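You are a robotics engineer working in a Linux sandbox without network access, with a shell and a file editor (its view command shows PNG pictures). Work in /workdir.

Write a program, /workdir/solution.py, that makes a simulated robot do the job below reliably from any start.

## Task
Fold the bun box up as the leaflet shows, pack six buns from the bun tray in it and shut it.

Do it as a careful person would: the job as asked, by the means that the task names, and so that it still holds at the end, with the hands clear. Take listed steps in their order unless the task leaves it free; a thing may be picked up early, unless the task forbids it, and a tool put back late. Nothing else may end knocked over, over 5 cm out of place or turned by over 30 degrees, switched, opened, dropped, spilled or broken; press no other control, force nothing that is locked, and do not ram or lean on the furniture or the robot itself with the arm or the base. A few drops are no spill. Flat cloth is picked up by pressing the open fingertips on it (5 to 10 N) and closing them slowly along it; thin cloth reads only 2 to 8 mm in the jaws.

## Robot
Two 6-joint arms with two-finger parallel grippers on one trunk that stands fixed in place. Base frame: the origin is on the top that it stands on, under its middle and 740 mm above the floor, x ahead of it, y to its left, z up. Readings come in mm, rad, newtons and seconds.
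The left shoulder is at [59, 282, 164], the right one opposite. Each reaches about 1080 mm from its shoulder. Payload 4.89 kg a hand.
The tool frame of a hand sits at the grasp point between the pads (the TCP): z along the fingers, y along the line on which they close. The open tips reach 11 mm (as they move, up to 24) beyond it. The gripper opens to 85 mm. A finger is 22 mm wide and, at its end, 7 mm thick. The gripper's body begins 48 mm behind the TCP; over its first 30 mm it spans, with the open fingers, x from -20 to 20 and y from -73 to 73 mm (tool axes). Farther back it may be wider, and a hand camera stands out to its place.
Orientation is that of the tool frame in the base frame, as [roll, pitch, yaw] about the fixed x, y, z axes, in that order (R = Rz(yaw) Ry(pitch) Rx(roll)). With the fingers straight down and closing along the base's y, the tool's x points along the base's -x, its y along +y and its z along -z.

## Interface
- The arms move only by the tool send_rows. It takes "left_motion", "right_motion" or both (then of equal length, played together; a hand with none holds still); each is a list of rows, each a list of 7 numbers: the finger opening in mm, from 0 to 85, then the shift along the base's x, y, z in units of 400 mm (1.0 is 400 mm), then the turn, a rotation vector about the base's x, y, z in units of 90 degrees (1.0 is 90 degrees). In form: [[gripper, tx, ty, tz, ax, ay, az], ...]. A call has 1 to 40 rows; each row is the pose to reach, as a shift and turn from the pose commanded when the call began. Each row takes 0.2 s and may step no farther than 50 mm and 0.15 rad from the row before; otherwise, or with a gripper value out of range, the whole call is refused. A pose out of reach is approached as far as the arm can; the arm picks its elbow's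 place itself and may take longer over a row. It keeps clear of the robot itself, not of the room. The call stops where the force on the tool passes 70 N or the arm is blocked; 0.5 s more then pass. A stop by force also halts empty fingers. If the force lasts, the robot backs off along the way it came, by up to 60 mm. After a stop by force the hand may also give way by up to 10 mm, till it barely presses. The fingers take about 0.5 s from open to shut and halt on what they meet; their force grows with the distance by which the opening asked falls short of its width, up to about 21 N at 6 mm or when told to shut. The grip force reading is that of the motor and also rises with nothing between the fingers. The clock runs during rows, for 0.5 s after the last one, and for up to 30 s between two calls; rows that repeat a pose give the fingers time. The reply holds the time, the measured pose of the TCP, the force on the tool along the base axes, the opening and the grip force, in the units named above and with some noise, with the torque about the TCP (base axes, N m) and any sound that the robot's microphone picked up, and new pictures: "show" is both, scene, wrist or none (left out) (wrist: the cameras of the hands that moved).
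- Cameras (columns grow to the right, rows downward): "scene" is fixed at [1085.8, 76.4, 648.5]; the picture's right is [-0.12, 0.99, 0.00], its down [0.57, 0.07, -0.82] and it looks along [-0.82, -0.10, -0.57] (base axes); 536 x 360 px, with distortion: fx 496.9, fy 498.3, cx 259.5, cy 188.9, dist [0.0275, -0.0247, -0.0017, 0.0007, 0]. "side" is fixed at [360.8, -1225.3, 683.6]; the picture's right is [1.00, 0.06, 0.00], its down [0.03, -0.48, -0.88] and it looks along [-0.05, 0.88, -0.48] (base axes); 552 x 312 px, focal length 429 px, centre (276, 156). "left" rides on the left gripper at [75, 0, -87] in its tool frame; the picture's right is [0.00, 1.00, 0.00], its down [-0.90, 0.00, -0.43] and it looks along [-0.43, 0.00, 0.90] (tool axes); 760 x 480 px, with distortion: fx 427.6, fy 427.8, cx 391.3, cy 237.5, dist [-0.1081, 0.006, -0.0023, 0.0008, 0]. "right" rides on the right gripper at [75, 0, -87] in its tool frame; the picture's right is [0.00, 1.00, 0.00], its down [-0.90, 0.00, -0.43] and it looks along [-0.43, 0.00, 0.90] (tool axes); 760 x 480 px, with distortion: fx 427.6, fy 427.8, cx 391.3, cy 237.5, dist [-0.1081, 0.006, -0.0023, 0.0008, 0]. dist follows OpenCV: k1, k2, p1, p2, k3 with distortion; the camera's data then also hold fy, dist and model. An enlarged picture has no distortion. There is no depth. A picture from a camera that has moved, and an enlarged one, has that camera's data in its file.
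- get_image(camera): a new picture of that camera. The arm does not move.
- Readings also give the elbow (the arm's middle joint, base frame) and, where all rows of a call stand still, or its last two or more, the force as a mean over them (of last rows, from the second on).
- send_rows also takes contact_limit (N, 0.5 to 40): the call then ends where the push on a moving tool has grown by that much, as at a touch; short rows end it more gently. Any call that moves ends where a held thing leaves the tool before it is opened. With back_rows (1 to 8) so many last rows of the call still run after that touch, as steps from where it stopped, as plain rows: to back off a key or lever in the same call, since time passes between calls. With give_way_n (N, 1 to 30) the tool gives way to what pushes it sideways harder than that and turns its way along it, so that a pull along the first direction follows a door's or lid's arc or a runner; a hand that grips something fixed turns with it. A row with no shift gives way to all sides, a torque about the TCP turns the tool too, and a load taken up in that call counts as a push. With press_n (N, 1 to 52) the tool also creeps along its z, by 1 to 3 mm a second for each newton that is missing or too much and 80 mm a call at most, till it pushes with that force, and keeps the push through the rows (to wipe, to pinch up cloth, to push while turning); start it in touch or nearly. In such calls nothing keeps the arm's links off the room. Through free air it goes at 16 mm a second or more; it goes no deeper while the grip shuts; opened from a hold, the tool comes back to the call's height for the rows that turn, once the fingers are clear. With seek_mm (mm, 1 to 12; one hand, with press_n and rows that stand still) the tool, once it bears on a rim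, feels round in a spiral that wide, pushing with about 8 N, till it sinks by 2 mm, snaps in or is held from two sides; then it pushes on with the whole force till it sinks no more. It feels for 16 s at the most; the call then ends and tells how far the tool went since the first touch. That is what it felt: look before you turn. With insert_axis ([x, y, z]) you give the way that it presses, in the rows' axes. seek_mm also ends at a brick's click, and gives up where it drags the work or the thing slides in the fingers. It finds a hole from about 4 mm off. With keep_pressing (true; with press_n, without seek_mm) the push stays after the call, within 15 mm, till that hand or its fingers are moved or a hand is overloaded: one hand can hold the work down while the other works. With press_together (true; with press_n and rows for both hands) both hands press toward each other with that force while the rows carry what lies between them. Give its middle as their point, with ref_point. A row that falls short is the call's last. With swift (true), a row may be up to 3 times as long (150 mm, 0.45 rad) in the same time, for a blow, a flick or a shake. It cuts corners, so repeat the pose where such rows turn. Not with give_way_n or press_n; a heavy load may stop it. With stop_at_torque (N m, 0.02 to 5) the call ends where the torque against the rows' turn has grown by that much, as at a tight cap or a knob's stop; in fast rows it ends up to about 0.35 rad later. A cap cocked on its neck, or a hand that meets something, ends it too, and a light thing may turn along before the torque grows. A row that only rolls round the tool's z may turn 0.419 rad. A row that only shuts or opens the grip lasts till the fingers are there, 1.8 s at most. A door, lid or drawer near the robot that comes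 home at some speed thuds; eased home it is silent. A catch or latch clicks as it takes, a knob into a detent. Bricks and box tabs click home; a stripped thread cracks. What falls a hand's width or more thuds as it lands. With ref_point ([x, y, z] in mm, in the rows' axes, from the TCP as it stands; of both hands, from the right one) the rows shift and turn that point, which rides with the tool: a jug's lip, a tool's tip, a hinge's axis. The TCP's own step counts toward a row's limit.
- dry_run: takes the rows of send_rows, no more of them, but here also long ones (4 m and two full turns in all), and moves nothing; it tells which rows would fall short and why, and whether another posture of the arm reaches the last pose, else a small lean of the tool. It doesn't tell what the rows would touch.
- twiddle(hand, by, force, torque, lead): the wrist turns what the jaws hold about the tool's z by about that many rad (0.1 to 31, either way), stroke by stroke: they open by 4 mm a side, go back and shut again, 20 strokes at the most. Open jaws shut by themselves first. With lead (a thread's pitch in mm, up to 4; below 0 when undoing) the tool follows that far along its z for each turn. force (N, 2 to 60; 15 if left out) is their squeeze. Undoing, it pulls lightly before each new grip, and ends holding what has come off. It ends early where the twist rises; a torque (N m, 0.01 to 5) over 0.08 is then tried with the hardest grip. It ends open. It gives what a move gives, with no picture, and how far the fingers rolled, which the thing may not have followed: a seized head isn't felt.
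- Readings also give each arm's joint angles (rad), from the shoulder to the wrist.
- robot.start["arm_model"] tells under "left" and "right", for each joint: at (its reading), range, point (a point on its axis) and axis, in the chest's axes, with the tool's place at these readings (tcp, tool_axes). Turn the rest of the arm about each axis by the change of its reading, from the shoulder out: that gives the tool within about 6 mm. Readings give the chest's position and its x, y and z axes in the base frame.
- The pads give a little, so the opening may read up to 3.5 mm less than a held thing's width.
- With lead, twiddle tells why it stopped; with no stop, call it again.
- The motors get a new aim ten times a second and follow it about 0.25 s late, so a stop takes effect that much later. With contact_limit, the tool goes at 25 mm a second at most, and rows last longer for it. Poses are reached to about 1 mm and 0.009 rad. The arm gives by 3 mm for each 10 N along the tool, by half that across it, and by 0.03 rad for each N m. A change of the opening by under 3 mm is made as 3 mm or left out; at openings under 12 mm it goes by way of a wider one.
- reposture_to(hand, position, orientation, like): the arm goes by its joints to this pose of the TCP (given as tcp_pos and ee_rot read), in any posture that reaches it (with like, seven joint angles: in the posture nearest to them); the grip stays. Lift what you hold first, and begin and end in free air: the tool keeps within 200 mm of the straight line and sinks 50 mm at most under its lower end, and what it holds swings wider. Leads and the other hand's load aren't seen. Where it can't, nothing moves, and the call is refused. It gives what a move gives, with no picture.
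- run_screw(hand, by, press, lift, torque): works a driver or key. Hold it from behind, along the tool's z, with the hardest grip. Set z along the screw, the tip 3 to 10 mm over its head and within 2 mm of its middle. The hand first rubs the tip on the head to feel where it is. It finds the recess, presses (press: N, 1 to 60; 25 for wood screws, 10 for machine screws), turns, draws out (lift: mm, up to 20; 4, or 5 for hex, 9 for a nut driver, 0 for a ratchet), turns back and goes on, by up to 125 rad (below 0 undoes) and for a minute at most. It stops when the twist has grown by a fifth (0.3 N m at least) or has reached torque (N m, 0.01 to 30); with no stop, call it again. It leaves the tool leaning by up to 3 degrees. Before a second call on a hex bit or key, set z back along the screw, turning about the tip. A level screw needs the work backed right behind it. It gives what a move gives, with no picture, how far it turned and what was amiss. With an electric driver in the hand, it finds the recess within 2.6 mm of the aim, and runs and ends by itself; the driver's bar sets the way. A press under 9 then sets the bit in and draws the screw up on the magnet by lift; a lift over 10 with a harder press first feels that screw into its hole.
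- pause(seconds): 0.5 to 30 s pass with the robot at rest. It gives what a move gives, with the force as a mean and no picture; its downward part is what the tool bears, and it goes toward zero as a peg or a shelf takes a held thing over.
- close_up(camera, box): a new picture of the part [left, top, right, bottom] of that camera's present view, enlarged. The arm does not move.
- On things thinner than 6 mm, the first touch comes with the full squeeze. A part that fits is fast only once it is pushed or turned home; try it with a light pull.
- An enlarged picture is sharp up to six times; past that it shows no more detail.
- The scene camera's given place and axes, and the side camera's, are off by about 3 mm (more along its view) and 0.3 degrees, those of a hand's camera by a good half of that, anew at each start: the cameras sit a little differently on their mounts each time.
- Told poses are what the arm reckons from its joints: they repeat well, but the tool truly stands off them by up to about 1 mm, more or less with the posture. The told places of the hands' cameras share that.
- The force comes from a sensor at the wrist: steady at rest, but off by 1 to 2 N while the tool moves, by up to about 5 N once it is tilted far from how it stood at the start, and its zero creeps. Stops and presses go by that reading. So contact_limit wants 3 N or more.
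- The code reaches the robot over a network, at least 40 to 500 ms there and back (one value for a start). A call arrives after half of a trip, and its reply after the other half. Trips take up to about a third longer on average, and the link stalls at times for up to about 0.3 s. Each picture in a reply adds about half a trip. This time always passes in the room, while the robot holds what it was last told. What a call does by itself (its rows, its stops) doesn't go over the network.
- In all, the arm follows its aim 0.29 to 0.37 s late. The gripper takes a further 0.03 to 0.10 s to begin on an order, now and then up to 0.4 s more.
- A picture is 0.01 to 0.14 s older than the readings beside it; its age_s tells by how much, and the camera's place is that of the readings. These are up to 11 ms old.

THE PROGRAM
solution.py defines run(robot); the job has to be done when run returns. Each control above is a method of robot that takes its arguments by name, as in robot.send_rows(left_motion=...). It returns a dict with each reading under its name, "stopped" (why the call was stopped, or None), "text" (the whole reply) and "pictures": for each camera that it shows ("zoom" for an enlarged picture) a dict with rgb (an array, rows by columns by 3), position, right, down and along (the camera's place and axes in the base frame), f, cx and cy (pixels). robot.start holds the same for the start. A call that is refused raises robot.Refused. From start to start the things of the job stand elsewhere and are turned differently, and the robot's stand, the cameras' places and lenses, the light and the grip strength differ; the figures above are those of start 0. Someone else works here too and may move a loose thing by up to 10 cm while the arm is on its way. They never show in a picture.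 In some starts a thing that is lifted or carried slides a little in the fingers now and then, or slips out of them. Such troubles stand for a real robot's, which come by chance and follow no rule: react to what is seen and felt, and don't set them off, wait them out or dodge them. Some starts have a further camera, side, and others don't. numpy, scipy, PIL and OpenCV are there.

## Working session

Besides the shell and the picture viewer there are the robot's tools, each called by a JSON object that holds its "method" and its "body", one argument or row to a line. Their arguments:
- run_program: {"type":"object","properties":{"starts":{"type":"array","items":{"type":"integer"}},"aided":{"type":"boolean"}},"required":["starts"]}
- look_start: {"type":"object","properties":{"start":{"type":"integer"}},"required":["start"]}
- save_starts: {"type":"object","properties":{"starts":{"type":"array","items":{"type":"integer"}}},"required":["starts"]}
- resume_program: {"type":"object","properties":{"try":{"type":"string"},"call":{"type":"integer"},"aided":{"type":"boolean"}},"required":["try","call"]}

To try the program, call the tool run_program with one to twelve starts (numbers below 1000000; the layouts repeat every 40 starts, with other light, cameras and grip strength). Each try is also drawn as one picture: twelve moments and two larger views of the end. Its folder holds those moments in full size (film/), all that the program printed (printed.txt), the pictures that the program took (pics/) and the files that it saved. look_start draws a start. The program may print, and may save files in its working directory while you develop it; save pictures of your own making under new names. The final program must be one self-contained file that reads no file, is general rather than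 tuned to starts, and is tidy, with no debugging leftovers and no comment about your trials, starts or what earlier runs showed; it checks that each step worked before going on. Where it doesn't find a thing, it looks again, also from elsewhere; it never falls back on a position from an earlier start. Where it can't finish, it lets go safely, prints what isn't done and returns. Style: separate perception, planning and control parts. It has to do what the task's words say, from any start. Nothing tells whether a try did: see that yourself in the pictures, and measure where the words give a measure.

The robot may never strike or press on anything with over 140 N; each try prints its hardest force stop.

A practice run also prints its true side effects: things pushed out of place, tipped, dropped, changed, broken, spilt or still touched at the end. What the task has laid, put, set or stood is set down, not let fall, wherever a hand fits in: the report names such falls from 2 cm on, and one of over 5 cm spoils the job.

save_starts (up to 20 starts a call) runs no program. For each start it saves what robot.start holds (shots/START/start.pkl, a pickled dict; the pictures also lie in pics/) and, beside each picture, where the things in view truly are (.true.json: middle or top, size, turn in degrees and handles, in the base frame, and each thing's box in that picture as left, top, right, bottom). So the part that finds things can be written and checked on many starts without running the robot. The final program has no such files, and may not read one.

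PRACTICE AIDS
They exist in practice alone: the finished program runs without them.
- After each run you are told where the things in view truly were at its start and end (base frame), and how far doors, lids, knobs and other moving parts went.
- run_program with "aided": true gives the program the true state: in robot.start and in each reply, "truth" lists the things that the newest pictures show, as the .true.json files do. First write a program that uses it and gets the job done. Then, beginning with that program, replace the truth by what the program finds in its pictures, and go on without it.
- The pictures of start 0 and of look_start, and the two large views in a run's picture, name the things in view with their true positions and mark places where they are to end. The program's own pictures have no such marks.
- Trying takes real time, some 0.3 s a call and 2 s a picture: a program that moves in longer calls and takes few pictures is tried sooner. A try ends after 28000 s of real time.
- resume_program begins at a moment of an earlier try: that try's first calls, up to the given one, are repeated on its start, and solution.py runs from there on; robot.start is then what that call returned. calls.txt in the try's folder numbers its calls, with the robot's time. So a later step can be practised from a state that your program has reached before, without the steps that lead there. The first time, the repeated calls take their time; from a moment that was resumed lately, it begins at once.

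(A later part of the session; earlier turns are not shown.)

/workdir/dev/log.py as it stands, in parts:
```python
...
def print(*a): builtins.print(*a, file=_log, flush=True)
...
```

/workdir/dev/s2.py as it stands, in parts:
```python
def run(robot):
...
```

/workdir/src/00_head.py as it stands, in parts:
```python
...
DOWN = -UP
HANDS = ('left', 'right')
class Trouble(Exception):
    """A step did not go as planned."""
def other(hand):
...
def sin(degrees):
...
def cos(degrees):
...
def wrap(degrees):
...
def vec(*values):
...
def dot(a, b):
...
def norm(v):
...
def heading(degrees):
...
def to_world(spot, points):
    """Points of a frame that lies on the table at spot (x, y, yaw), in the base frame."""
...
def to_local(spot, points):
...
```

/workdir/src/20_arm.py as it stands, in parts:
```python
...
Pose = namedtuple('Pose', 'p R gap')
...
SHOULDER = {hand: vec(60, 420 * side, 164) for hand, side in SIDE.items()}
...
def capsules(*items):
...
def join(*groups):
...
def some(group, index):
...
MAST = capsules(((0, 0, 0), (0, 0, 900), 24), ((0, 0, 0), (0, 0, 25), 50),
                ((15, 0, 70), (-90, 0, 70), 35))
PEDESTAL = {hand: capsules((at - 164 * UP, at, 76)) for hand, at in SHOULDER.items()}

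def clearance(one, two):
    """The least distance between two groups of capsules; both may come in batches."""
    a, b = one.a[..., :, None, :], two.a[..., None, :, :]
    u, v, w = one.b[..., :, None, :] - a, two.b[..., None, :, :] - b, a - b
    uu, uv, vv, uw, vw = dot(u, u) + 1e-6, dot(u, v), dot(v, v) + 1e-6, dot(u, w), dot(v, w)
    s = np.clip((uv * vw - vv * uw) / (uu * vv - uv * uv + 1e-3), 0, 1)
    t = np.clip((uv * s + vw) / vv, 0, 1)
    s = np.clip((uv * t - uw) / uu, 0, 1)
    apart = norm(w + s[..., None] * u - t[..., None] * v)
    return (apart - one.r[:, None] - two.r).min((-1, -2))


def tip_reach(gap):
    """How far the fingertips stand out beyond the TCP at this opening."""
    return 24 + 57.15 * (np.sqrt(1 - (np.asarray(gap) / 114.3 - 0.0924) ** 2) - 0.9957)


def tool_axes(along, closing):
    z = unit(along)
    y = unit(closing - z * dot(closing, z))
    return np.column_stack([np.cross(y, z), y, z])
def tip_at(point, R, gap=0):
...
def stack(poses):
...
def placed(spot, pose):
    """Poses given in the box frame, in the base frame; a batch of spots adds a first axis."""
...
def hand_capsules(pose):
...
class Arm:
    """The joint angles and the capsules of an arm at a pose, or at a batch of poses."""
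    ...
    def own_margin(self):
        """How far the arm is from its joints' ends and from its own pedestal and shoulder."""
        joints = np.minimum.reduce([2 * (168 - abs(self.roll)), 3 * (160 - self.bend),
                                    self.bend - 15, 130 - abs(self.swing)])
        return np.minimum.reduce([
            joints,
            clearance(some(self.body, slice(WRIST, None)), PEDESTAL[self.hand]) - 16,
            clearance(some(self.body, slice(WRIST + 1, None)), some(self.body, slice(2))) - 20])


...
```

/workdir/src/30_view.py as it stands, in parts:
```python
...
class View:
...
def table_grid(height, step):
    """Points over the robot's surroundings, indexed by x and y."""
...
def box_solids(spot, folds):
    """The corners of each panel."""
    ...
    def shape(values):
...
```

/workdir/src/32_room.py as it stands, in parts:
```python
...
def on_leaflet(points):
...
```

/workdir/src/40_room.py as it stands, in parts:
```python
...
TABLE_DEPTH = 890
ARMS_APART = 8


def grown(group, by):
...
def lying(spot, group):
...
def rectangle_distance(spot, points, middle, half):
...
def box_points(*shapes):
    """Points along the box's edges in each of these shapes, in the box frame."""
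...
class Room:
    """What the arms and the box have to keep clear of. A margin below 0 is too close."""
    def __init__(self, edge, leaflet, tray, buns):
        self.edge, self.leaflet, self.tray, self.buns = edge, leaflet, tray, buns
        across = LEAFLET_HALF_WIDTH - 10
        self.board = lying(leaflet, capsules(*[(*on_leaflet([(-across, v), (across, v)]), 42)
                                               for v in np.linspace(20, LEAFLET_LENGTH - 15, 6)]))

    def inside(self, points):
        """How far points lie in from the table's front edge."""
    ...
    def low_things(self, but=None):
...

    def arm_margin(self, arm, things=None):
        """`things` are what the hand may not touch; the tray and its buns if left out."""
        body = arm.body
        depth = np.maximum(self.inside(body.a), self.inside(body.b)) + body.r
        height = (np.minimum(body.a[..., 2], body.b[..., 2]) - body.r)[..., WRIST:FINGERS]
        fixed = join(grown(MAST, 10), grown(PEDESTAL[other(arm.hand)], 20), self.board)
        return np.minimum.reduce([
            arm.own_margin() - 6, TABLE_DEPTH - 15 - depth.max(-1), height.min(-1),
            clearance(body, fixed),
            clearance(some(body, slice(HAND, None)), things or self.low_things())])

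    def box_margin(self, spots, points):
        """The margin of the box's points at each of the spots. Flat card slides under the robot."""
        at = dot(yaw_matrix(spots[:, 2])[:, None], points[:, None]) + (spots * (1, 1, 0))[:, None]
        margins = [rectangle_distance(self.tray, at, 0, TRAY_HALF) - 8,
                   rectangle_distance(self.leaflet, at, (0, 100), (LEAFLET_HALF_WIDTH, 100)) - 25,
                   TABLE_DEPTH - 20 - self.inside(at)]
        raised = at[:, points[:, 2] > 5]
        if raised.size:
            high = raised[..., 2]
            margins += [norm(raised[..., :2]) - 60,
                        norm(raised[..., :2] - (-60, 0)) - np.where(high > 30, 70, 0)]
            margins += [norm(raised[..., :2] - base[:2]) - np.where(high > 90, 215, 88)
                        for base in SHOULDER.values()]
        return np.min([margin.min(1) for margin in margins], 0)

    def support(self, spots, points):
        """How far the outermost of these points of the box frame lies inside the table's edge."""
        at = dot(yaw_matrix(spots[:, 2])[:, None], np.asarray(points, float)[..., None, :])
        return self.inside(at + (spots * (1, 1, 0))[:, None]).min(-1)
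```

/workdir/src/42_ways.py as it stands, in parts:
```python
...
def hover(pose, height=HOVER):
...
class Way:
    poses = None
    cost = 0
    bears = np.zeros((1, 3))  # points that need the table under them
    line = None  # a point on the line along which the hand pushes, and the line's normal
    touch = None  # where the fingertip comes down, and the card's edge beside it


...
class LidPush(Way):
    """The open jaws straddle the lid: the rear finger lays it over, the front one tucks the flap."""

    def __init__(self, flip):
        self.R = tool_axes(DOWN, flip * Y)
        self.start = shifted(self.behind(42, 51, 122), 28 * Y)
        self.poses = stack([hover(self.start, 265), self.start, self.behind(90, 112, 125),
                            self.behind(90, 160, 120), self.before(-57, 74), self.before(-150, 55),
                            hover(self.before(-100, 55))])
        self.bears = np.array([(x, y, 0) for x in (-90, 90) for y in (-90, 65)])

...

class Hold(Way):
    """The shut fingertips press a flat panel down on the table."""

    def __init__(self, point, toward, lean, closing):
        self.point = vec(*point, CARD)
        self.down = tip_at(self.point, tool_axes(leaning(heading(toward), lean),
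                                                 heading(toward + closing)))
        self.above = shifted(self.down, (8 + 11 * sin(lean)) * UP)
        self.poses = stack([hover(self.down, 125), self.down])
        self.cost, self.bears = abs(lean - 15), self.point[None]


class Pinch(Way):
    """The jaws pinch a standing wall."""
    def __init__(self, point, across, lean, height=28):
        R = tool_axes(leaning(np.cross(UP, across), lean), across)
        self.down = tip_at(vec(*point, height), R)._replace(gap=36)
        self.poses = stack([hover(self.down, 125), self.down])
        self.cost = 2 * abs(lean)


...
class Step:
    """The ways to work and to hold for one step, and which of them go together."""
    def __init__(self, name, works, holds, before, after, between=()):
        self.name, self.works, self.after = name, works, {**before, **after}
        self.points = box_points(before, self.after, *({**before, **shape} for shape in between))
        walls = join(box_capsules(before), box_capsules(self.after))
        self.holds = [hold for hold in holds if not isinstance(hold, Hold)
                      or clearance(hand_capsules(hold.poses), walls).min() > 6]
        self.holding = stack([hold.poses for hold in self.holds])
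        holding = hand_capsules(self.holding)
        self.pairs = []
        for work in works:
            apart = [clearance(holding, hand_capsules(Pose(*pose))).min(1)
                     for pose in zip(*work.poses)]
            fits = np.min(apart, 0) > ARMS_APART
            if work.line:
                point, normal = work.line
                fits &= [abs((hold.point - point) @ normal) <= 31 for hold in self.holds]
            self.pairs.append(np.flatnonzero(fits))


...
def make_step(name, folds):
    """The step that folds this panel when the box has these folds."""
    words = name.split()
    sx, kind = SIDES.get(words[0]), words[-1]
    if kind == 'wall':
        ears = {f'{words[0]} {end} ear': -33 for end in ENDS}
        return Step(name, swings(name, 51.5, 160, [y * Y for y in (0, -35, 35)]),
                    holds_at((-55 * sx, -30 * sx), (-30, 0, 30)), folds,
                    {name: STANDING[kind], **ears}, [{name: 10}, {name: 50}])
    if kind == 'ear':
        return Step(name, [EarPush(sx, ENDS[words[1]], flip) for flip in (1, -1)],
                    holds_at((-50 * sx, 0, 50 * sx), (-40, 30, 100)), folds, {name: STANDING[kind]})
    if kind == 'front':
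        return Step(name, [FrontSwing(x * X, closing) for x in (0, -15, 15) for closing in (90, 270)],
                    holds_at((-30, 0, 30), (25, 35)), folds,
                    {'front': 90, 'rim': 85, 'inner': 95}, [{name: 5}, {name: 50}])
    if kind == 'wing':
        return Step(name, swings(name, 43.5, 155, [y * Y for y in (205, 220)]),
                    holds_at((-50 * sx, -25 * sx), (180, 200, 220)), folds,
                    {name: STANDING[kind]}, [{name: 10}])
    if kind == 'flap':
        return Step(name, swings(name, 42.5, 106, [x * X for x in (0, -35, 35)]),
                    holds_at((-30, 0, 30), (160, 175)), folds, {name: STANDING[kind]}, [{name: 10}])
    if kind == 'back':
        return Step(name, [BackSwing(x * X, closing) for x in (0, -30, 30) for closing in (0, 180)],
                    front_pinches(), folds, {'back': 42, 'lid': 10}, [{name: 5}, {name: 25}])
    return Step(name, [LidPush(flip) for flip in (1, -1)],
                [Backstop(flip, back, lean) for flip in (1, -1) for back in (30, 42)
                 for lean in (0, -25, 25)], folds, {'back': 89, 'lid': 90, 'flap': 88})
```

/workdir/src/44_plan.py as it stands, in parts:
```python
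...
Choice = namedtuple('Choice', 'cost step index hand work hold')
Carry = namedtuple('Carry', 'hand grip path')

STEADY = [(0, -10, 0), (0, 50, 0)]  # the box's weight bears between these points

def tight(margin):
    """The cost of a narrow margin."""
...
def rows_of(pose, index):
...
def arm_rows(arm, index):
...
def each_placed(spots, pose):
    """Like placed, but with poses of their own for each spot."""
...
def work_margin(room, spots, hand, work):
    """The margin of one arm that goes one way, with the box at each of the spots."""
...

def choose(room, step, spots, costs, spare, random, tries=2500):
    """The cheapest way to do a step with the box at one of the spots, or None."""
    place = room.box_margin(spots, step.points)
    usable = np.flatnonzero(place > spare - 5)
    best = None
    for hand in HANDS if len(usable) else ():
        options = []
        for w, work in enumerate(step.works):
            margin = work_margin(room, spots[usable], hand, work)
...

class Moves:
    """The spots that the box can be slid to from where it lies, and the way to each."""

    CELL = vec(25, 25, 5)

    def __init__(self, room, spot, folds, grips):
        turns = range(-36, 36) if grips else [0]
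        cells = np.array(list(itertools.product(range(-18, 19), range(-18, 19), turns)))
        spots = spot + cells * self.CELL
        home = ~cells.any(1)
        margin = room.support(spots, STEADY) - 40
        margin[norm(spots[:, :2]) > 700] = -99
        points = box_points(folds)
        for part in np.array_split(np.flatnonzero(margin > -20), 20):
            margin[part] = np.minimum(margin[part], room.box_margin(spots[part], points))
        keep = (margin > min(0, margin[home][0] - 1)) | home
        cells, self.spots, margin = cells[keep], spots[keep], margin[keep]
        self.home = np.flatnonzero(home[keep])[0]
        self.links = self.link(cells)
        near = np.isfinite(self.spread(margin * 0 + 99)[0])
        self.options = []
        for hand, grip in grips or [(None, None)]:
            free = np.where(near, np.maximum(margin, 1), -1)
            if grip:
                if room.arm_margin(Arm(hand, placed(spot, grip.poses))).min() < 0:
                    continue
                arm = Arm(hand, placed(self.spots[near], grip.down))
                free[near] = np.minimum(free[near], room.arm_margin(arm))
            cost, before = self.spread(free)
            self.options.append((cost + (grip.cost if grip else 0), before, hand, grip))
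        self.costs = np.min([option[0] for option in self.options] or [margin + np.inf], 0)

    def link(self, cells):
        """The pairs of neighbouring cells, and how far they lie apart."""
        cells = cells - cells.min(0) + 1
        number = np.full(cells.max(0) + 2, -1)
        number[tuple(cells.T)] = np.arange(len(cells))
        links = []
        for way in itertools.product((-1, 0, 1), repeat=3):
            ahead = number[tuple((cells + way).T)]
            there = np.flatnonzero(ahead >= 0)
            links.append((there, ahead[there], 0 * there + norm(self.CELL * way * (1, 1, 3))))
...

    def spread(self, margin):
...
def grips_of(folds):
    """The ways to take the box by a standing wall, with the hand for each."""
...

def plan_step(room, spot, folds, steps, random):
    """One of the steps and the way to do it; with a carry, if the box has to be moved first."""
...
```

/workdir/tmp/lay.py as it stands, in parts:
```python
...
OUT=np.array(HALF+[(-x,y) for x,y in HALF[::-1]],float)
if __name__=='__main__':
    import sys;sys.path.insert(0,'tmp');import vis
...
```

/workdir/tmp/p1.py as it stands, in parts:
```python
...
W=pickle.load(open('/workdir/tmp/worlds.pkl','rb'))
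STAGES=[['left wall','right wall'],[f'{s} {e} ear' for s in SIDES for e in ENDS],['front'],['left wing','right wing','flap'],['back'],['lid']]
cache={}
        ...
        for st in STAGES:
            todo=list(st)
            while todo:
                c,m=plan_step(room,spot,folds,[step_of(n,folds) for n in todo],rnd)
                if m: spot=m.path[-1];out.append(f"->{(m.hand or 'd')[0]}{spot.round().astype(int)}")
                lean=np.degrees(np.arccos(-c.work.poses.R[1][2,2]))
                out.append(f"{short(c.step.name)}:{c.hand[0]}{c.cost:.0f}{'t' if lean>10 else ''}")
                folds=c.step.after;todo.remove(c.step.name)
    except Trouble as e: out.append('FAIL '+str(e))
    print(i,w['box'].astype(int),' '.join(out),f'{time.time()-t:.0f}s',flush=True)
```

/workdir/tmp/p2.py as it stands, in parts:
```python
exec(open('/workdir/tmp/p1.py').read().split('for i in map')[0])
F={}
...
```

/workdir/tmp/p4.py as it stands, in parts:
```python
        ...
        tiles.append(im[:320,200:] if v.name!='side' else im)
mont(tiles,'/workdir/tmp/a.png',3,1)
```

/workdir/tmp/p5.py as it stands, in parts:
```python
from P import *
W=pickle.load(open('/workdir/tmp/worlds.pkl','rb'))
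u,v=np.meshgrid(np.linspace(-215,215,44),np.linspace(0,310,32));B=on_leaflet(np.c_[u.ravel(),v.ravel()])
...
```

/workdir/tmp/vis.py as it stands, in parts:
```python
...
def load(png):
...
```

```bash
cd /workdir; python3 - <<'E'
import re
s=open('src/40_room.py').read()
s=s.replace("""        across = LEAFLET_HALF_WIDTH - 10
        self.board = lying(leaflet, capsules(*[(*on_leaflet([(-across, v), (across, v)]), 42)
                                               for v in np.linspace(20, LEAFLET_LENGTH - 15, 6)]))
""","""        across = LEAFLET_HALF_WIDTH - 10
        self.board = lying(leaflet, capsules(*[(*on_leaflet([(-across, v), (across, v)]), 42)
                                               for v in np.linspace(20, LEAFLET_LENGTH - 15, 6)]))
        self.nudge = 0  # how far a shoulder may shift the leaflet's end, if nothing else will do
""")
s=s.replace("""    def arm_margin(self, arm, things=None):""","""    def leaflet_margin(self, body):
        \"\"\"How far the shoulder and the upper arm are from having to shift the leaflet.\"\"\"
        up = body.b[..., 1, :] - body.a[..., 1, :]
        points = [body.a[..., 0, :], body.b[..., 0, :], body.a[..., 1, :] + up / 6,
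                  body.a[..., 1, :] + up / 3]
        x, y, z = np.moveaxis(to_local(self.leaflet, points), -1, 0)
        outside = np.stack([z * sin(LEAFLET_LEAN) - y * cos(LEAFLET_LEAN),
                            abs(x) - LEAFLET_HALF_WIDTH,
                            y * sin(LEAFLET_LEAN) + z * cos(LEAFLET_LEAN) - LEAFLET_LENGTH], -1)
        return (norm(np.maximum(outside, 0)) + np.minimum(outside.max(-1), 0)).min(0) - 62

    def arm_margin(self, arm, things=None):""")
s=s.replace("""        fixed = join(grown(MAST, 10), grown(PEDESTAL[other(arm.hand)], 20), self.board)
        return np.minimum.reduce([
            arm.own_margin() - 6, TABLE_DEPTH - 15 - depth.max(-1), height.min(-1),
            clearance(body, fixed),
""","""        fixed = join(grown(MAST, 10), grown(PEDESTAL[other(arm.hand)], 20), self.board)
        return np.minimum.reduce([
            arm.own_margin() - 6, TABLE_DEPTH - 15 - depth.max(-1), height.min(-1),
            self.leaflet_margin(body) + self.nudge, clearance(some(body, slice(2, None)), fixed),
""")
open('src/40_room.py','w').write(s)

s=open('src/42_ways.py').read()
s=s.replace("""    cost = 0
    bears""","""    cost = 0
    alone = 0  # how many of the poses come before the other hand joins in
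    bears""")
s=s.replace("""    def __init__(self, flip):
        self.R = tool_axes(DOWN, flip * Y)
        self.start""","""    alone = 3

    def __init__(self, flip):
        self.R = tool_axes(DOWN, flip * Y)
        self.start""")
s=s.replace("""class Hold(Way):""","""class Pack(Way):
    \"\"\"The jaws set the buns down, with the fingers in the gaps between them.\"\"\"

    PLACES = np.array([(x, y, CARD) for y in (32, -23) for x in (-58, 58, 0)], float)

    def __init__(self, closing):
        self.R = tool_axes(DOWN, heading(closing))
        self.poses = stack([hover(around_bun(vec(0, -23, 0), self.R), 130)]
                           + [around_bun(place, self.R) for place in self.PLACES])
        self.bears = np.array([(x, y, 0) for x in (-70, 70) for y in (-45, 55)])


def around_bun(bun, R):
    return tip_at(vec(*bun[:2], 12), R, 52)


class Hold(Way):""")
s=s.replace("""        self.holding = stack([hold.poses for hold in self.holds])
        holding = hand_capsules(self.holding)
        self.pairs = []
        for work in works:
            apart = [clearance(holding, hand_capsules(Pose(*pose))).min(1)
                     for pose in zip(*work.poses)]
            fits = np.min(apart, 0) > ARMS_APART
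            if work.line:
                point, normal = work.line
                fits &= [abs((hold.point - point) @ normal) <= 31 for hold in self.holds]
            self.pairs.append(np.flatnonzero(fits))
""","""        if self.holds:
            self.holding = stack([hold.poses for hold in self.holds])
            self.pairs = [self.partners(work) for work in works]

    def partners(self, work):
        holding = hand_capsules(self.holding)
        apart = [clearance(holding, hand_capsules(Pose(*pose))).min(1) for pose in zip(*work.poses)]
        fits = np.min(apart[work.alone:], 0) > ARMS_APART
        if work.line:
            point, normal = work.line
            fits &= [abs((hold.point - point) @ normal) <= 31 for hold in self.holds]
        return np.flatnonzero(fits)
""")
s=s.replace("""    return Step(name, [LidPush(flip)""","""    if kind == 'bun':
        return Step(name, [Pack(closing) for closing in range(45, 360, 90)], [], folds, {})
    return Step(name, [LidPush(flip)""")
open('src/42_ways.py','w').write(s)

s=open('src/44_plan.py').read()
a=s.index("def choose(");b=s.index("class Moves")
s=s[:a]+'''def with_holds(room, step, hand, spots, options, spare, random, tries=2500):
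    """Pairs options (spot, work, margin) with ways for the other hand to hold the box."""
    s, w, margin = options
    each = max(1, tries // len(s))
    o, h = np.array([(i, k) for i in range(len(s))
                     for k in random.permutation(step.pairs[w[i]])[:each]], int).reshape(-1, 2).T
    holder = Arm(other(hand), each_placed(spots[s[o]], rows_of(step.holding, h)))
    bears = np.array([hold.bears[0] for hold in step.holds])[h, None]
    margin = np.minimum.reduce([margin[o], room.arm_margin(holder).min(1),
                                room.support(spots[s[o]], bears) - 25])
    worker = Arm(hand, each_placed(spots[s], stack([step.works[k].poses for k in w])))
    first = step.works[0].alone
    for i, j in [(first, 0)] + [(i, -1) for i in range(first, worker.roll.shape[1])]:
        left = np.flatnonzero(margin > spare)
        apart = clearance(arm_rows(worker, (o[left], i)), arm_rows(holder, (left, j)))
        margin[left] = np.minimum(margin[left], apart - ARMS_APART)
    return [(s[o[k]], w[o[k]], margin[k], step.holds[h[k]]) for k in np.flatnonzero(margin > spare)]


def choose(room, step, hands, spots, costs, spare, random):
    """The cheapest way to do a step with the box at one of the spots, or None."""
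    place = room.box_margin(spots, step.points)
    usable = np.flatnonzero(place > spare - 5)
    choices = []
    for hand in hands if len(usable) else ():
        options = [(s, w, margin, None) for w, work in enumerate(step.works)
                   for s, margin in zip(usable, work_margin(room, spots[usable], hand, work))
                   if margin > spare]
        if options and step.holds:
            columns = [np.array(column) for column in list(zip(*options))[:3]]
            options = with_holds(room, step, hand, spots, columns, spare, random)
        for s, w, margin, hold in options:
            cost = costs[s] + step.works[w].cost + tight(min(margin, place[s] + 10))
            choices.append(Choice(cost + (hold.cost if hold else 0), step, s, hand, step.works[w], hold))
    return cheapest(choices)


def cheapest(choices):
    return min(filter(None, choices), key=lambda choice: choice.cost, default=None)


'''+s[b:]
a=s.index("def plan_step(")
s=s[:a]+'''def search_step(room, spot, folds, steps, hands, random):
    here = cheapest(choose(room, step, hands, spot[None], [0], 0, random) for step in steps)
    if here and here.cost < 120:
        return here, None
    moves = Moves(room, spot, folds, grips_of(folds))
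    order = np.argsort(moves.costs)[:np.isfinite(moves.costs).sum()]
    order = order[random.random(len(order)) < 250 / np.arange(1, len(order) + 1) ** 0.8]
    costs = 100 + moves.costs[order] / 4
    best, index = here, None
    for part in np.array_split(np.arange(len(order)), 1 + len(order) // 150):
        if not len(part) or best and best.cost < costs[part[0]] + 40:
            break
        for step in steps:
            choice = choose(room, step, hands, moves.spots[order[part]], costs[part], 5, random)
            if choice and (not best or choice.cost < best.cost):
                best, index = choice, order[part[choice.index]]
    return best, None if index is None else moves.carry(index)


def plan_step(room, spot, folds, steps, hands, random):
    """One of the steps and the way to do it; with a carry, if the box has to be moved first."""
    while True:
        choice, carry = search_step(room, spot, folds, steps, hands, random)
        if choice:
            return choice, carry
        if room.nudge >= MOST_NUDGE:
            raise Trouble(f'no room for the {steps[0].name}')
        room.nudge += MOST_NUDGE / 3
'''
s=s.replace("STEADY = [","MOST_NUDGE = 96  # turns the leaflet by well under 30 degrees\nSTEADY = [")
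open('src/44_plan.py','w').write(s)

s=open('tmp/p1.py').read()
s=s.replace("['back'],['lid']","['back'],['bun'],['lid']").replace("todo],rnd)","todo],HANDS,rnd)").replace("f'{time.time()-t:.0f}s'","f'N{room.nudge:.0f} {time.time()-t:.0f}s'")
s=s.replace("            todo=list(st)\n","            todo=list(st)\n            if st==['lid']: room.buns=[]\n")
open('tmp/p1.py','w').write(s)
E
export OMP_NUM_THREADS=1 OPENBLAS_NUM_THREADS=1
(timeout 560 python3 tmp/p1.py 0 2 4 6 8 10 12 14 16 18 20 22 24 26 28 30 32 34 36 38 > tmp/o0.txt 2>&1 &) ; timeout 560 python3 tmp/p1.py 1 3 5 7 9 11 13 15 17 19 21 23 25 27 29 31 33 35 37 39 > tmp/o1.txt 2>&1; cat tmp/o0.txt tmp/o1.txt
```

```text
0 [ 188 -233   13] rw:r45 ->r[ 138 -183    3] lw:r165 rbe:l56 ->r[ 213 -133   18] rfe:r144 ->r[ 263 -133   23] lbe:r173 ->r[ 338 -183   78] lfe:r171 fr:l78 fl:r33 rwi:l45 ->r[ 338 -183   43] lwi:r159 ba:r128 bu:r43 ->r[ 288 -158   43] li:r207 N96 58s
2 [ 398 -159   87] lw:r3 rw:l3 lfe:l3 rfe:l3 rbe:l3 ->l[ 448 -159   97] lbe:r118 fr:l76 rwi:l3 fl:l9 lwi:r57t ba:r67 bu:l0 ->l[ 423 -159   92] li:l201 N0 26s
4 [113 -94  51] lw:r110t rw:l128t ->r[163 -94  56] rfe:r125 ->r[ 238 -169   81] rbe:r159 ->r[ 313 -169   81] lfe:r142 ->r[ 313 -194  156] lbe:r235 ->r[ 288 -219  151] fr:l176 ->r[ 338 -169   81] fl:r193 rwi:l126t ->l[ 288 -219   36] lwi:r195 ->r[ 363 -144   76] ba:r184 ->r[ 313 -144   71] bu:r114 ->l[ 288 -144   51] li:r214 N0 72s
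6 [335 -95  91] lw:r3 rw:l3 lfe:l3 rfe:l3 rbe:l3 ->l[385 -70 101] lbe:r120 fr:l9 fl:r31 rwi:l53 lwi:r62t ba:r14 bu:l0 ->l[360 -70  81] li:l212 N0 19s
8 [ 376 -179  110] lw:r3 rw:l3 lfe:r3 rfe:l3 rbe:l3 lbe:l87 fr:l27 rwi:l57 lwi:r121t ->l[ 376 -154   90] fl:r128 ->l[ 376 -129   85] ba:r107 bu:l0 li:l104 N0 32s
10 [ 143 -176   38] rw:l54 ->r[  68 -151   23] lw:r178 rfe:l87 ->l[  68 -176   23] lbe:r166 ->r[ 143 -151   43] rbe:l213 ->r[ 293 -201   93] lfe:r189 fr:r52 fl:r86t rwi:l122t ->r[ 243 -276   23] lwi:r219 ba:l51 ->r[ 243 -251   23] bu:l159 ->r[ 218 -226   33] li:r205 N0 46s
12 [ 109 -226   38] ->d[ 109 -126   38] lw:r221t rw:r144t rfe:r71 ->r[ 234 -151   83] rbe:r189 ->r[ 309 -151   83] lfe:r138 ->r[ 384 -101  103] lbe:r159 fr:l9 fl:r50 rwi:r55 lwi:r102t ->l[ 384 -126   88] ba:r118 ->l[ 359 -101   98] bu:r150 ->r[ 234 -201   38] li:r307 N32 42s
14 [ 153 -260   53] rw:l131t ->r[ 103 -160   13] lw:r196 rbe:l52 rfe:l84 ->l[  78 -210    8] lbe:r176 ->r[ 303 -235   93] lfe:r257 fr:l56 fl:r86t rwi:r98 ->r[ 278 -235   33] lwi:r219 ->l[ 278 -260   28] ba:l167 ->r[ 253 -235   28] bu:l148 ->r[ 228 -210   33] li:r202 N0 39s
16 [  18 -211   33] ->d[  -7 -136   33] lw:r207 ->r[-132 -136  -27] rw:r331t ->r[-257 -111  -57] rbe:r216 ->r[-232 -186 -122] lbe:r296 ->r[-282 -211 -192] lfe:r262 ->r[  43 -161 -147] rfe:r289 ->r[ 193 -186 -112] fr:r214 ->r[  93 -161 -107] lwi:l196 ->r[  68 -186  -97] fl:l166 ->r[  18 -211  -87] rwi:r237t ->r[ 193 -211  -97] ba:l175 bu:l59 ->l[ 193 -186 -102] li:r211 N64 99s
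18 [ 207 -122  128] lw:r3 rw:l3 lfe:l3 rfe:l3 ->l[ 257 -147  108] rbe:r137 ->l[ 307 -122  123] lbe:l160 fr:l9 rwi:r83 lwi:r135t ->l[ 307 -122   98] fl:r133 ->l[ 382 -122   88] ba:r121 bu:l0 li:l104 N0 58s
20 [ 110 -238   41] ->d[  85 -238   41] rw:l178 ->l[  35 -263   11] lw:r211t ->l[  10 -238    1] lbe:r197 FAIL no room for the left front ear N96 37s
1 [  35 -210   32] ->d[  60 -260   32] rw:l188 ->l[  35 -285   17] lw:r219t FAIL no room for the left front ear N96 18s
3 [  81 -184   24] ->d[  81 -134   24] lw:r159 ->r[-194  -59  -51] rw:r313 rfe:r77 ->r[-219  -84  -66] rbe:r187 ->r[ 206 -184 -106] lfe:r312 lbe:l74 fr:r48 ->r[  81 -209  -76] fl:l162 lwi:l53 ->r[  56 -209  -66] rwi:r140 ->r[ 206 -184  -91] ba:l189 ->r[ 256 -134 -106] bu:r157 ->r[ 231 -134 -106] li:r198 N0 69s
5 [ 143 -253   41] ->d[  43 -103   41] lw:r222 ->r[ -82 -153   -9] rw:r273 ->r[ 118 -128   31] rfe:r227 ->r[ 218 -178   81] rbe:r200 ->r[ 293 -178   86] lfe:r174 ->r[  68 -203   11] lbe:r282 ->r[ 243 -153   71] fr:r249 lwi:r144t ->r[  18 -178   41] fl:l225 ->r[ -82 -203   71] rwi:l193 ->r[-107 -253   36] ba:r260 ->r[-132 -203   41] bu:r178 FAIL no room for the lid N96 102s
7 [225 -55  27] ->d[250 -55  27] lw:r166 ->r[ 350 -155  157] rw:r336 lbe:r64 lfe:r73 ->r[250  -5 187] rbe:r214 ->r[300 -55 217] rfe:r188 ->r[300 -30 227] fr:r196 ->r[250 -30 232] rwi:r164 ->r[225  -5 237] fl:r158 ->r[ 150 -180  322] lwi:r230 ->r[275 -30 232] ba:r273 bu:r5 li:r104 N64 70s
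9 [  84 -156   51] rw:l65 ->l[  84 -106   31] lw:r147 rfe:l22 ->l[ 159 -106   41] rbe:l130 ->l[ 159 -131   81] lfe:l164 ->r[   9 -181   31] lbe:r210 ->r[ 109 -131   51] fr:l174 ->l[ 109 -156   71] fl:r166 ->l[ 134 -131  121] rwi:r199 ->l[ 234 -281   41] lwi:r272t ->l[ 334 -181   71] ba:r196 ->l[ 309 -156   66] bu:l117 ->l[ 259 -156   56] li:r210 N0 82s
11 [  60 -200   25] rw:l80 ->r[  85 -125   25] lw:r160 rfe:l81 ->r[  60 -200   15] lbe:r196 ->r[ 185 -200   70] rbe:r238 ->r[ 310 -250   85] lfe:r182 ->r[ 260 -225   65] fr:r173 rwi:l134t ->r[ 285 -250   65] fl:r157 ->r[ 235 -300   35] lwi:r213t ->r[  35 -200   75] ba:r260 ->r[-140 -200   45] bu:r238 FAIL no room for the lid N96 88s
13 [  89 -204   61] ->d[  89 -254   61] rw:l198 ->l[  64 -254    6] lw:r208t ->l[ 114 -229    1] rbe:l159 lbe:r82 ->l[ 189 -154   31] rfe:l190 ->l[ 314 -204   91] lfe:r171 fr:r33 fl:r57t rwi:l77t ->l[ 264 -254   26] lwi:r204 ba:l68 ->l[ 239 -229   26] bu:l109 ->l[ 214 -204   31] li:r202 N0 52s
```

```bash
cd /workdir; cat tmp/o0.txt | tail -n +12; cat > tmp/lay2.py <<'E'
from P import *
W=pickle.load(open('/workdir/tmp/worlds.pkl','rb'))
def draw(w,spot=None,folds={},S=0.22,label='',arms=()):
    im=np.full((int(1150*S),int(1300*S),3),255,np.uint8)
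    px=lambda P:np.int32(np.stack([(650-np.asarray(P)[...,1])*S,(750-np.asarray(P)[...,0])*S],-1))
    cv2.fillPoly(im,[px(to_world(w['edge'],[(-2000,0,0),(2000,0,0),(2000,890,0),(-2000,890,0)]))],(225,225,225))
    for s in box_solids(w['box'] if spot is None else spot,folds): cv2.polylines(im,[cv2.convexHull(px(s))],True,(30,90,160),1)
    cv2.polylines(im,[px(to_world(w['tray'],[(x*100,y*145,0) for x,y in((1,1),(1,-1),(-1,-1),(-1,1))]))],True,(0,140,0),1)
    cv2.polylines(im,[px(to_world(w['leaflet'],on_leaflet([(-215,0),(215,0),(215,310),(-215,310)])))],True,(200,0,200),1)
    for c,r in((SHOULDER['left'],75),(SHOULDER['right'],75),(vec(0,0,0),45)): cv2.circle(im,tuple(px(c)),int(r*S),(0,0,0),-1)
    for c in SHOULDER.values(): cv2.circle(im,tuple(px(c)),int(255*S),(150,150,255),1)
    cv2.putText(im,label,(3,14),0,.5,(0,0,255),1);cv2.rectangle(im,(0,0),im.shape[1::-1],(0,0,0))
    return im
if __name__=='__main__':
    ims=[draw(W[i],label=str(i),S=.17) for i in range(40)]
    cv2.imwrite('/workdir/tmp/a.png',np.vstack([np.hstack(ims[i:i+8]) for i in range(0,40,8)]))
E
python3 tmp/lay2.py
```

```text
(no output)
```

View /workdir/tmp/a.png

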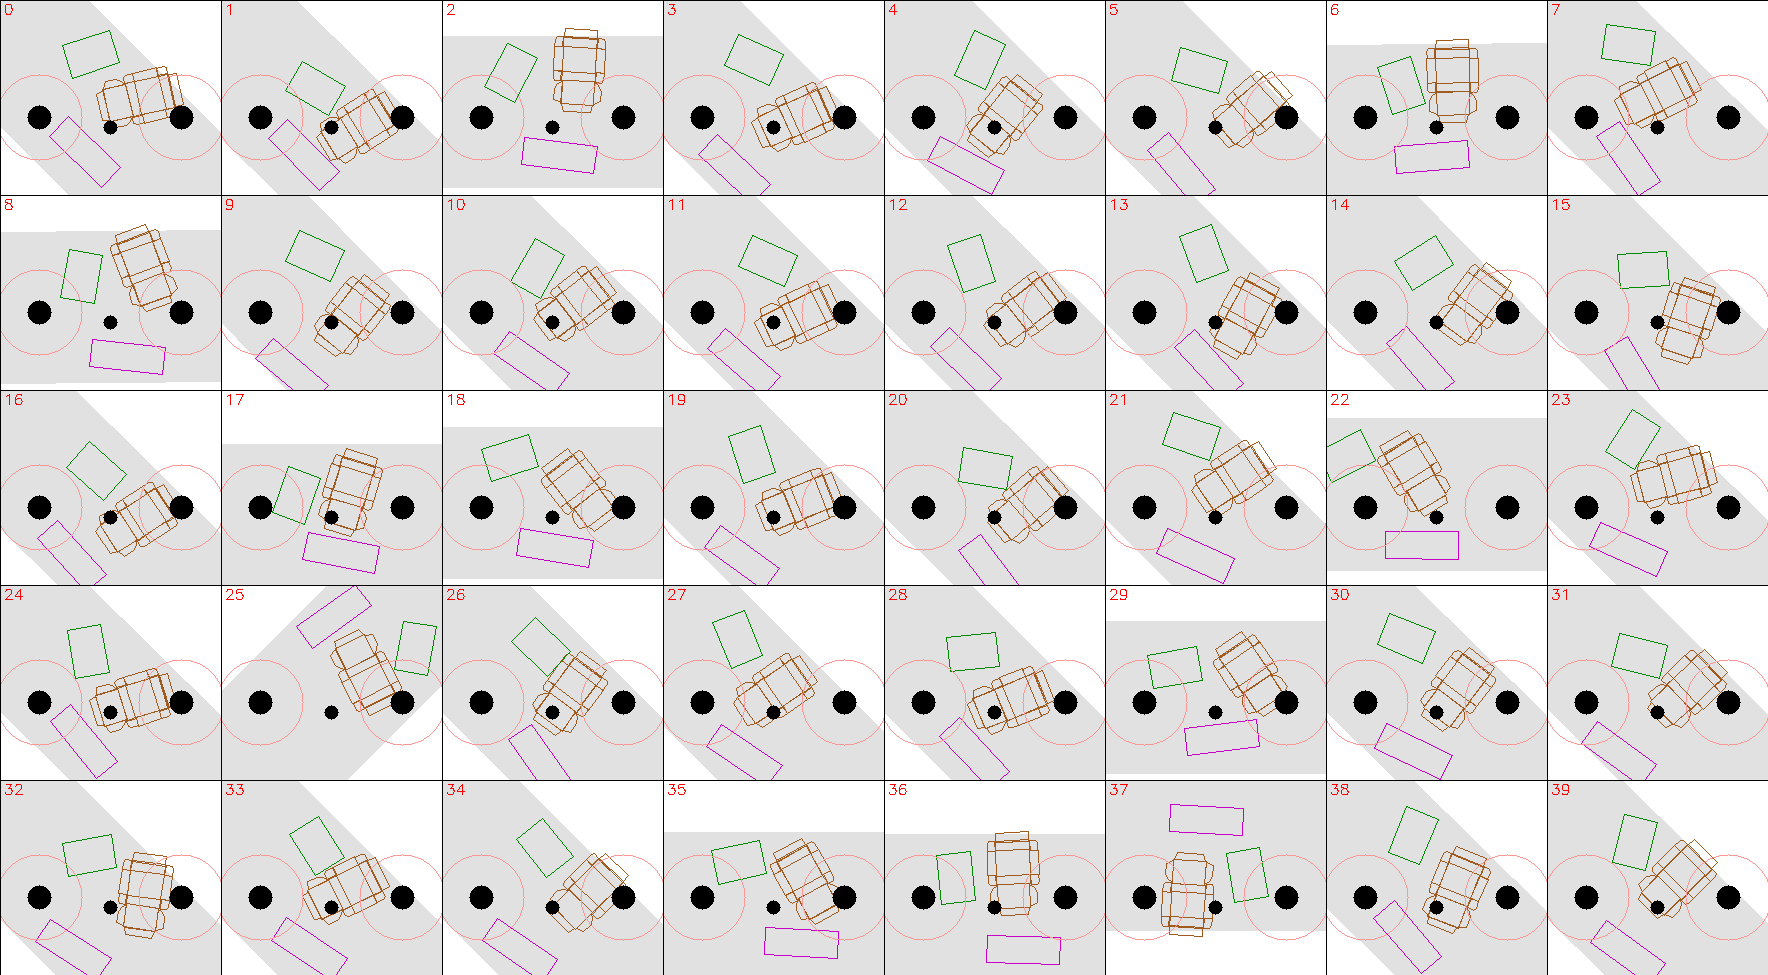

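```bash
cd /workdir; python3 - <<'E'
s=open('src/20_arm.py').read()
a=s.index("def clearance(");b=s.index("def tip_reach")
s=s[:a]+'''def clearance(one, two):
    """The least distance between two groups of capsules; both may come in batches."""
    a, u, b, v = (np.asarray(part, np.float32)
                  for part in (one.a, one.b - one.a, two.a, two.b - two.a))

    def pairs(p, q):
        return np.tensordot(p, q, (-1, -1)) if q.ndim == 2 else p @ q.swapaxes(-1, -2)

    uu, vv = dot(u, u)[..., None] + 1e-3, dot(v, v)[..., None, :] + 1e-3
    uv, uw = pairs(u, v), dot(u, a)[..., None] - pairs(u, b)
    vw = pairs(a, v) - dot(v, b)[..., None, :]
    ww = dot(a, a)[..., None] + dot(b, b)[..., None, :] - 2 * pairs(a, b)
    s = np.clip((uv * vw - vv * uw) / (1.00001 * uu * vv - uv * uv), 0, 1)
    t = np.clip((uv * s + vw) / vv, 0, 1)
    s = np.clip((uv * t - uw) / uu, 0, 1)
    apart = np.sqrt(abs(ww + s * (s * uu + 2 * (uw - t * uv)) + t * (t * vv - 2 * vw)))
    return (apart - np.float32(one.r[:, None] + two.r)).min((-1, -2))


'''+s[b:]
open('src/20_arm.py','w').write(s)
E
cat > tmp/t6.py <<'E'
from P import *
def old(one, two):
    a, b = one.a[..., :, None, :], two.a[..., None, :, :]
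    u, v, w = one.b[..., :, None, :] - a, two.b[..., None, :, :] - b, a - b
    uu, uv, vv, uw, vw = dot(u, u) + 1e-6, dot(u, v), dot(v, v) + 1e-6, dot(u, w), dot(v, w)
    s = np.clip((uv * vw - vv * uw) / (uu * vv - uv * uv + 1e-3), 0, 1)
    t = np.clip((uv * s + vw) / vv, 0, 1)
    s = np.clip((uv * t - uw) / uu, 0, 1)
    apart = norm(w + s[..., None] * u - t[..., None] * v)
    return (apart - one.r[:, None] - two.r).min((-1, -2))
r=np.random.default_rng(0)
N=5000
p=r.uniform((0,-400,20),(500,400,200),(N,3));R=np.broadcast_to(tool_axes(DOWN,Y),(N,3,3))
t=time.time();A=Arm('left',Pose(p,R,np.zeros(N)));print('arm',time.time()-t);B=Arm('right',Pose(p[::-1],R,np.zeros(N)))
W=pickle.load(open('/workdir/tmp/worlds.pkl','rb'));w=W[0];room=Room(w['edge'],w['leaflet'],w['tray'],list(to_world(w['tray'],TRAY_PLACES)))
for two in(B.body,room.low_things(),MAST):
    t=time.time();a=old(A.body,two);t1=time.time();b=clearance(A.body,two);print(t1-t,time.time()-t1,abs(a-b).max())
t=time.time();room.arm_margin(A);print(time.time()-t)
t=time.time();A.own_margin();print(time.time()-t)
import cProfile,pstats
sys.argv=['',10]
cProfile.run(open('tmp/p1.py').read(),'tmp/prof');pstats.Stats('tmp/prof').sort_stats('cumtime').print_stats(22)
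E
export OMP_NUM_THREADS=1 OPENBLAS_NUM_THREADS=1; python3 tmp/t6.py | cut -c1-170
```

```text
arm 0.00830984115600586
0.2501704692840576 0.03795289993286133 0.1831729490973828
0.09956240653991699 0.03598165512084961 0.003561757159260992
0.03131818771362305 0.013462305068969727 0.056481500256978734
0.06028914451599121
0.016406536102294922
10 [ 143 -176   38] rw:l54 ->r[  68 -151   23] lw:r178 rfe:l87 ->l[  68 -176   23] lbe:r166 ->r[ 143 -151   43] rbe:l213 ->r[ 293 -201   93] lfe:r189 fr:r52 fl:r86t rwi:l
Thu Dec 24 10:33:00 2026    tmp/prof

         9842516 function calls (9841775 primitive calls) in 49.633 seconds

   Ordered by: cumulative time
   List reduced from 350 to 22 due to restriction <22>

   ncalls  tottime  percall  cumtime  percall filename:lineno(function)
        1    0.001    0.001   49.651   49.651 {built-in method builtins.exec}
        1    0.002    0.002   49.650   49.650 <string>:1(<module>)
       13    0.000    0.000   38.269    2.944 /workdir/src/44_plan.py:173(plan_step)
       13    0.010    0.001   38.268    2.944 /workdir/src/44_plan.py:154(search_step)
        8    0.251    0.031   33.157    4.145 /workdir/src/44_plan.py:89(__init__)
      205    3.733    0.018   27.686    0.135 /workdir/src/40_room.py:83(box_margin)
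      410    4.077    0.010   15.533    0.038 /workdir/src/40_room.py:15(rectangle_distance)
       23    0.000    0.000   11.375    0.495 <string>:5(step_of)
       23    0.012    0.001   11.374    0.495 /workdir/src/42_ways.py:233(make_step)
    19470    5.433    0.000   10.812    0.001 /workdir/src/20_arm.py:35(clearance)
   181513    0.430    0.000    9.485    0.000 /workdir/src/00_head.py:44(dot)
   181513    8.789    0.000    8.789    0.000 {built-in method numpy._core._multiarray_umath.c_einsum}
       23    0.072    0.003    8.527    0.371 /workdir/src/42_ways.py:197(__init__)
    47207    7.889    0.000    7.889    0.000 {method 'reduce' of 'numpy.ufunc' objects}
      935    0.130    0.000    7.107    0.008 /workdir/src/40_room.py:72(arm_margin)
     3230    0.010    0.000    6.867    0.002 {method 'max' of 'numpy.ndarray' objects}
       45    0.031    0.001    5.090    0.113 /workdir/src/44_plan.py:62(choose)
     4635    4.076    0.001    4.810    0.001 /workdir/src/00_head.py:75(to_local)
    44527    0.617    0.000    3.133    0.000 /workdir/src/00_head.py:48(norm)
    15530    0.047    0.000    3.038    0.000 /workdir/src/20_arm.py:104(hand_capsules)
```

```bash
cd /workdir; python3 - <<'E'
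s=open('src/40_room.py').read()
a=s.index("    def box_margin(");b=s.index("    def support(")
s=s[:a]+'''    def free_maps(self):
        """From above: the margin of card that lies flat, stands as a wall, or stands higher.

        Flat card slides under the robot's feet.
        """
        at = table_grid(0, MAP_STEP)
        flat = np.minimum.reduce([
            rectangle_distance(self.tray, at, 0, TRAY_HALF) - 8, TABLE_DEPTH - 20 - self.inside(at),
            rectangle_distance(self.leaflet, at, (0, 100), (LEAFLET_HALF_WIDTH, 100)) - 25])
        base = np.minimum(*(norm(at[..., :2] - shoulder[:2]) for shoulder in SHOULDER.values()))
        wall = np.minimum.reduce([flat, norm(at) - 60, norm(at + 60 * X) - 70, base - 88])
        return np.stack([flat, wall, np.minimum(wall, base - 215)])

    def box_margin(self, spots, points):
        """The margin of the box's points at each of the spots."""
        at = (points[:, 0] + 1j * points[:, 1]) * np.exp(1j * np.radians(spots[:, 2:]))
        cells = [np.clip(np.int_((part + spots[:, i:i + 1] - TABLE_LOW[i]) / MAP_STEP),
                         0, self.free.shape[1 + i] - 1) for i, part in enumerate((at.real, at.imag))]
        return self.free[(np.digitize(points[:, 2], (5, 90)), *cells)].min(1)

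'''+s[b:]
s=s.replace("ARMS_APART = 8\n","ARMS_APART = 8\nMAP_STEP = 3\n")
s=s.replace("if nothing else will do\n","if nothing else will do\n        self.free = self.free_maps()\n")
open('src/40_room.py','w').write(s)
s=open('src/20_arm.py').read()
s=s.replace("130 - abs(self.swing)","160 - abs(self.swing)")
open('src/20_arm.py','w').write(s)

s=open('src/44_plan.py').read()
a=s.index("class Moves");b=s.index("def plan_step")
s=s[:a]+'''class Moves:
    """The spots that the box can be slid to from where it lies, and the way to each."""

    CELL = vec(25, 25, 5)

    def __init__(self, room, spot, folds):
        self.room, self.grips = room, grips_of(folds)
        turns = np.arange(-36, 36) if self.grips else [0]
        cells = np.stack(np.meshgrid(np.arange(-20, 21), np.arange(-20, 21), turns), -1).reshape(-1, 3)
        spots, home = spot + cells * self.CELL, ~cells.any(1)
        margin = np.minimum(room.support(spots, STEADY) - 40, 700 - norm(spots[:, :2]))
        margin[margin > -20] = np.minimum(margin[margin > -20],
                                          room.box_margin(spots[margin > -20], box_points(folds)))
        keep = (margin > min(0, margin[home][0] - 1)) | home
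        self.spots, self.margin = spots[keep], np.maximum(margin[keep], 1)
        self.links = self.link(cells[keep])
        self.costs = np.where(home[keep], 0, np.inf)
        self.near = np.isfinite(self.spread(self.costs, self.margin)[0])
        self.legs = {}

    def link(self, cells):
        """The pairs of neighbouring cells, and how far they lie apart."""
        cells = cells - cells.min(0) + 1
        number = np.full(cells.max(0) + 2, -1)
        number[tuple(cells.T)] = np.arange(len(cells))
        if number.shape[2] > 3:
            number[..., 0], number[..., -1] = number[..., -2], number[..., 1]
        links = []
        for way in itertools.product((-1, 0, 1), repeat=3):
            ahead = number[tuple((cells + way).T)]
            there = np.flatnonzero(ahead >= 0)
            links.append((there, ahead[there], 0 * there + norm(self.CELL * way * (1, 1, 3)) / 4))
        return [np.concatenate(column) for column in zip(*links)]

    def spread(self, costs, margin):
        """The least cost of each spot from starts with these costs, and the spot before it."""
        one, two, length = self.links
        free, starts, count = margin[two] > 0, np.flatnonzero(np.isfinite(costs)), len(costs)
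        weights = np.r_[length[free] * (1 + tight(margin[two[free]]) / 40), costs[starts] + 100]
        graph = csr_matrix((weights, (np.r_[one[free], 0 * starts + count], np.r_[two[free], starts])),
                           (count + 1,) * 2)
        return (found[:count] for found in dijkstra(graph, indices=count, return_predecessors=True))

    def extend(self, leans):
        """Adds the spots that one more leg reaches, with a grip that leans so. Gives the new ones."""
        before, legs = self.costs.copy(), dict(self.legs)
        for hand, grip in [each for each in self.grips if each[1].lean in leans] or [(None, None)]:
            starts, margin = before + (grip.cost if grip else 0), self.margin * self.near
            if grip:
                taken = np.flatnonzero(np.isfinite(before))
                arm = Arm(hand, placed(self.spots[taken], grip.poses))
                starts[taken[self.room.arm_margin(arm).min(1) < 0]] = np.inf
                if np.isinf(starts).all():
                    continue
                arm = Arm(hand, placed(self.spots[self.near], grip.down))
                margin[self.near] = np.minimum(margin[self.near], self.room.arm_margin(arm))
            costs, previous = self.spread(starts, margin)
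            better = np.flatnonzero(costs < self.costs)
            self.costs[better] = costs[better]
            self.legs.update(dict.fromkeys(better, (hand, grip, previous, legs)))
        new = np.flatnonzero(np.isinf(before) & np.isfinite(self.costs))
        return new[np.argsort(self.costs[new])]

    def carries(self, index):
        found, legs = [], self.legs
        while index in legs:
            hand, grip, previous, legs = legs[index]
            path = [index]
            while previous[path[0]] < len(previous):
                path.insert(0, previous[path[0]])
            found, index = [Carry(hand, grip, self.spots[path])] + found, path[0]
        return found


def grips_of(folds):
    """The ways to take the box by a standing wall, with the hand for each."""
    walls = [((98.5 * sx, 0), X) for side, sx in SIDES.items() if folds.get(f'{side} wall')]
    walls += [((0, -70.5), Y)] * bool(folds.get('inner'))
    return [(hand, Pinch(point, flip * across, lean)) for hand in HANDS for point, across in walls
            for flip in (1, -1) for lean in (0, -25, 25)]


def search_step(room, spot, folds, steps, hands, random):
    best = cheapest(choose(room, step, hands, spot[None], [0], 0, random) for step in steps)
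    if best and best.cost < 120:
        return best, []
    moves, index = Moves(room, spot, folds), None
    for leans in ([0], [0, -25, 25], [0, -25, 25]):
        order = moves.extend(leans)
        order = order[random.random(len(order)) < 250 / np.arange(1, len(order) + 1) ** 0.8]
        for part in np.array_split(order, 1 + len(order) // 150):
            if not len(part) or best and best.cost < moves.costs[part[0]] + 40:
                break
            for step in steps:
                choice = choose(room, step, hands, moves.spots[part], moves.costs[part], 5, random)
                if choice and (not best or choice.cost < best.cost):
                    best, index = choice, part[choice.index]
        if best:
            break
    return best, moves.carries(index)


'''+s[b:]
s=s.replace('with a carry, if the box has to be moved first','with the carries that have to come first').replace("choice, carry = search","choice, carries = search").replace("return choice, carry","return choice, carries")
open('src/44_plan.py','w').write(s)
s=open('src/42_ways.py').read()
s=s.replace("        self.cost = 2 * abs(lean)\n","        self.lean, self.cost = lean, 2 * abs(lean)\n")
open('src/42_ways.py','w').write(s)
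s=open('tmp/p1.py').read()
s=s.replace("""if m: spot=m.path[-1];out.append(f"->{(m.hand or 'd')[0]}{spot.round().astype(int)}")""","""for m in m: spot=m.path[-1];out.append(f">{(m.hand or 'd')[0]}{'t' if m.grip and m.grip.lean else ''}({spot[0]:.0f},{spot[1]:.0f},{wrap(spot[2]):.0f})")""")
s=s.replace("c.cost:.0f}{","''}{").replace(":{c.hand[0]}","-{c.hand[0]}")
open('tmp/p1.py','w').write(s)
E
cat > tmp/all.sh <<'E'
export OMP_NUM_THREADS=1 OPENBLAS_NUM_THREADS=1
cd /workdir; S=$1; shift; A=();B=(); i=0
for n in ${@:-$(seq 0 39)}; do if ((i++%2)); then B+=($n); else A+=($n); fi; done
python3 $S ${A[@]} > tmp/o0.txt 2>&1 & python3 $S ${B[@]} > tmp/o1.txt 2>&1; wait; cat tmp/o0.txt tmp/o1.txt | sort -s -n -k1,1
E
time bash tmp/all.sh tmp/p1.py
```

```text
Traceback (most recent call last):
  File "/workdir/tmp/p1.py", line 17, in <module>
    c,m=plan_step(room,spot,folds,[step_of(n,folds) for n in todo],HANDS,rnd)
        ~~~~~~~~~^^^^^^^^^^^^^^^^^^^^^^^^^^^^^^^^^^^^^^^^^^^^^^^^^^^^^^^^^^^^
  File "/workdir/src/44_plan.py", line 189, in plan_step
    choice, carries = search_step(room, spot, folds, steps, hands, random)
                      ~~~~~~~~~~~^^^^^^^^^^^^^^^^^^^^^^^^^^^^^^^^^^^^^^^^^
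  File "/workdir/src/44_plan.py", line 170, in search_step
    moves, index = Moves(room, spot, folds), None
                   ~~~~~^^^^^^^^^^^^^^^^^^^
  File "/workdir/src/44_plan.py", line 101, in __init__
    self.near = np.isfinite(self.spread(self.costs, self.margin)[0])
                            ~~~~~~~~~~~~~~~~~~~~~~~~~~~~~~~~~~~~^^^
TypeError: 'generator' object is not subscriptable
Traceback (most recent call last):
  File "/workdir/tmp/p1.py", line 17, in <module>
    c,m=plan_step(room,spot,folds,[step_of(n,folds) for n in todo],HANDS,rnd)
        ~~~~~~~~~^^^^^^^^^^^^^^^^^^^^^^^^^^^^^^^^^^^^^^^^^^^^^^^^^^^^^^^^^^^^
  File "/workdir/src/44_plan.py", line 189, in plan_step
    choice, carries = search_step(room, spot, folds, steps, hands, random)
                      ~~~~~~~~~~~^^^^^^^^^^^^^^^^^^^^^^^^^^^^^^^^^^^^^^^^^
  File "/workdir/src/44_plan.py", line 170, in search_step
    moves, index = Moves(room, spot, folds), None
                   ~~~~~^^^^^^^^^^^^^^^^^^^
  File "/workdir/src/44_plan.py", line 101, in __init__
    self.near = np.isfinite(self.spread(self.costs, self.margin)[0])
                            ~~~~~~~~~~~~~~~~~~~~~~~~~~~~~~~~~~~~^^^
TypeError: 'generator' object is not subscriptable
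real	0m1.961s
user	0m3.327s
sys	0m0.206s
```

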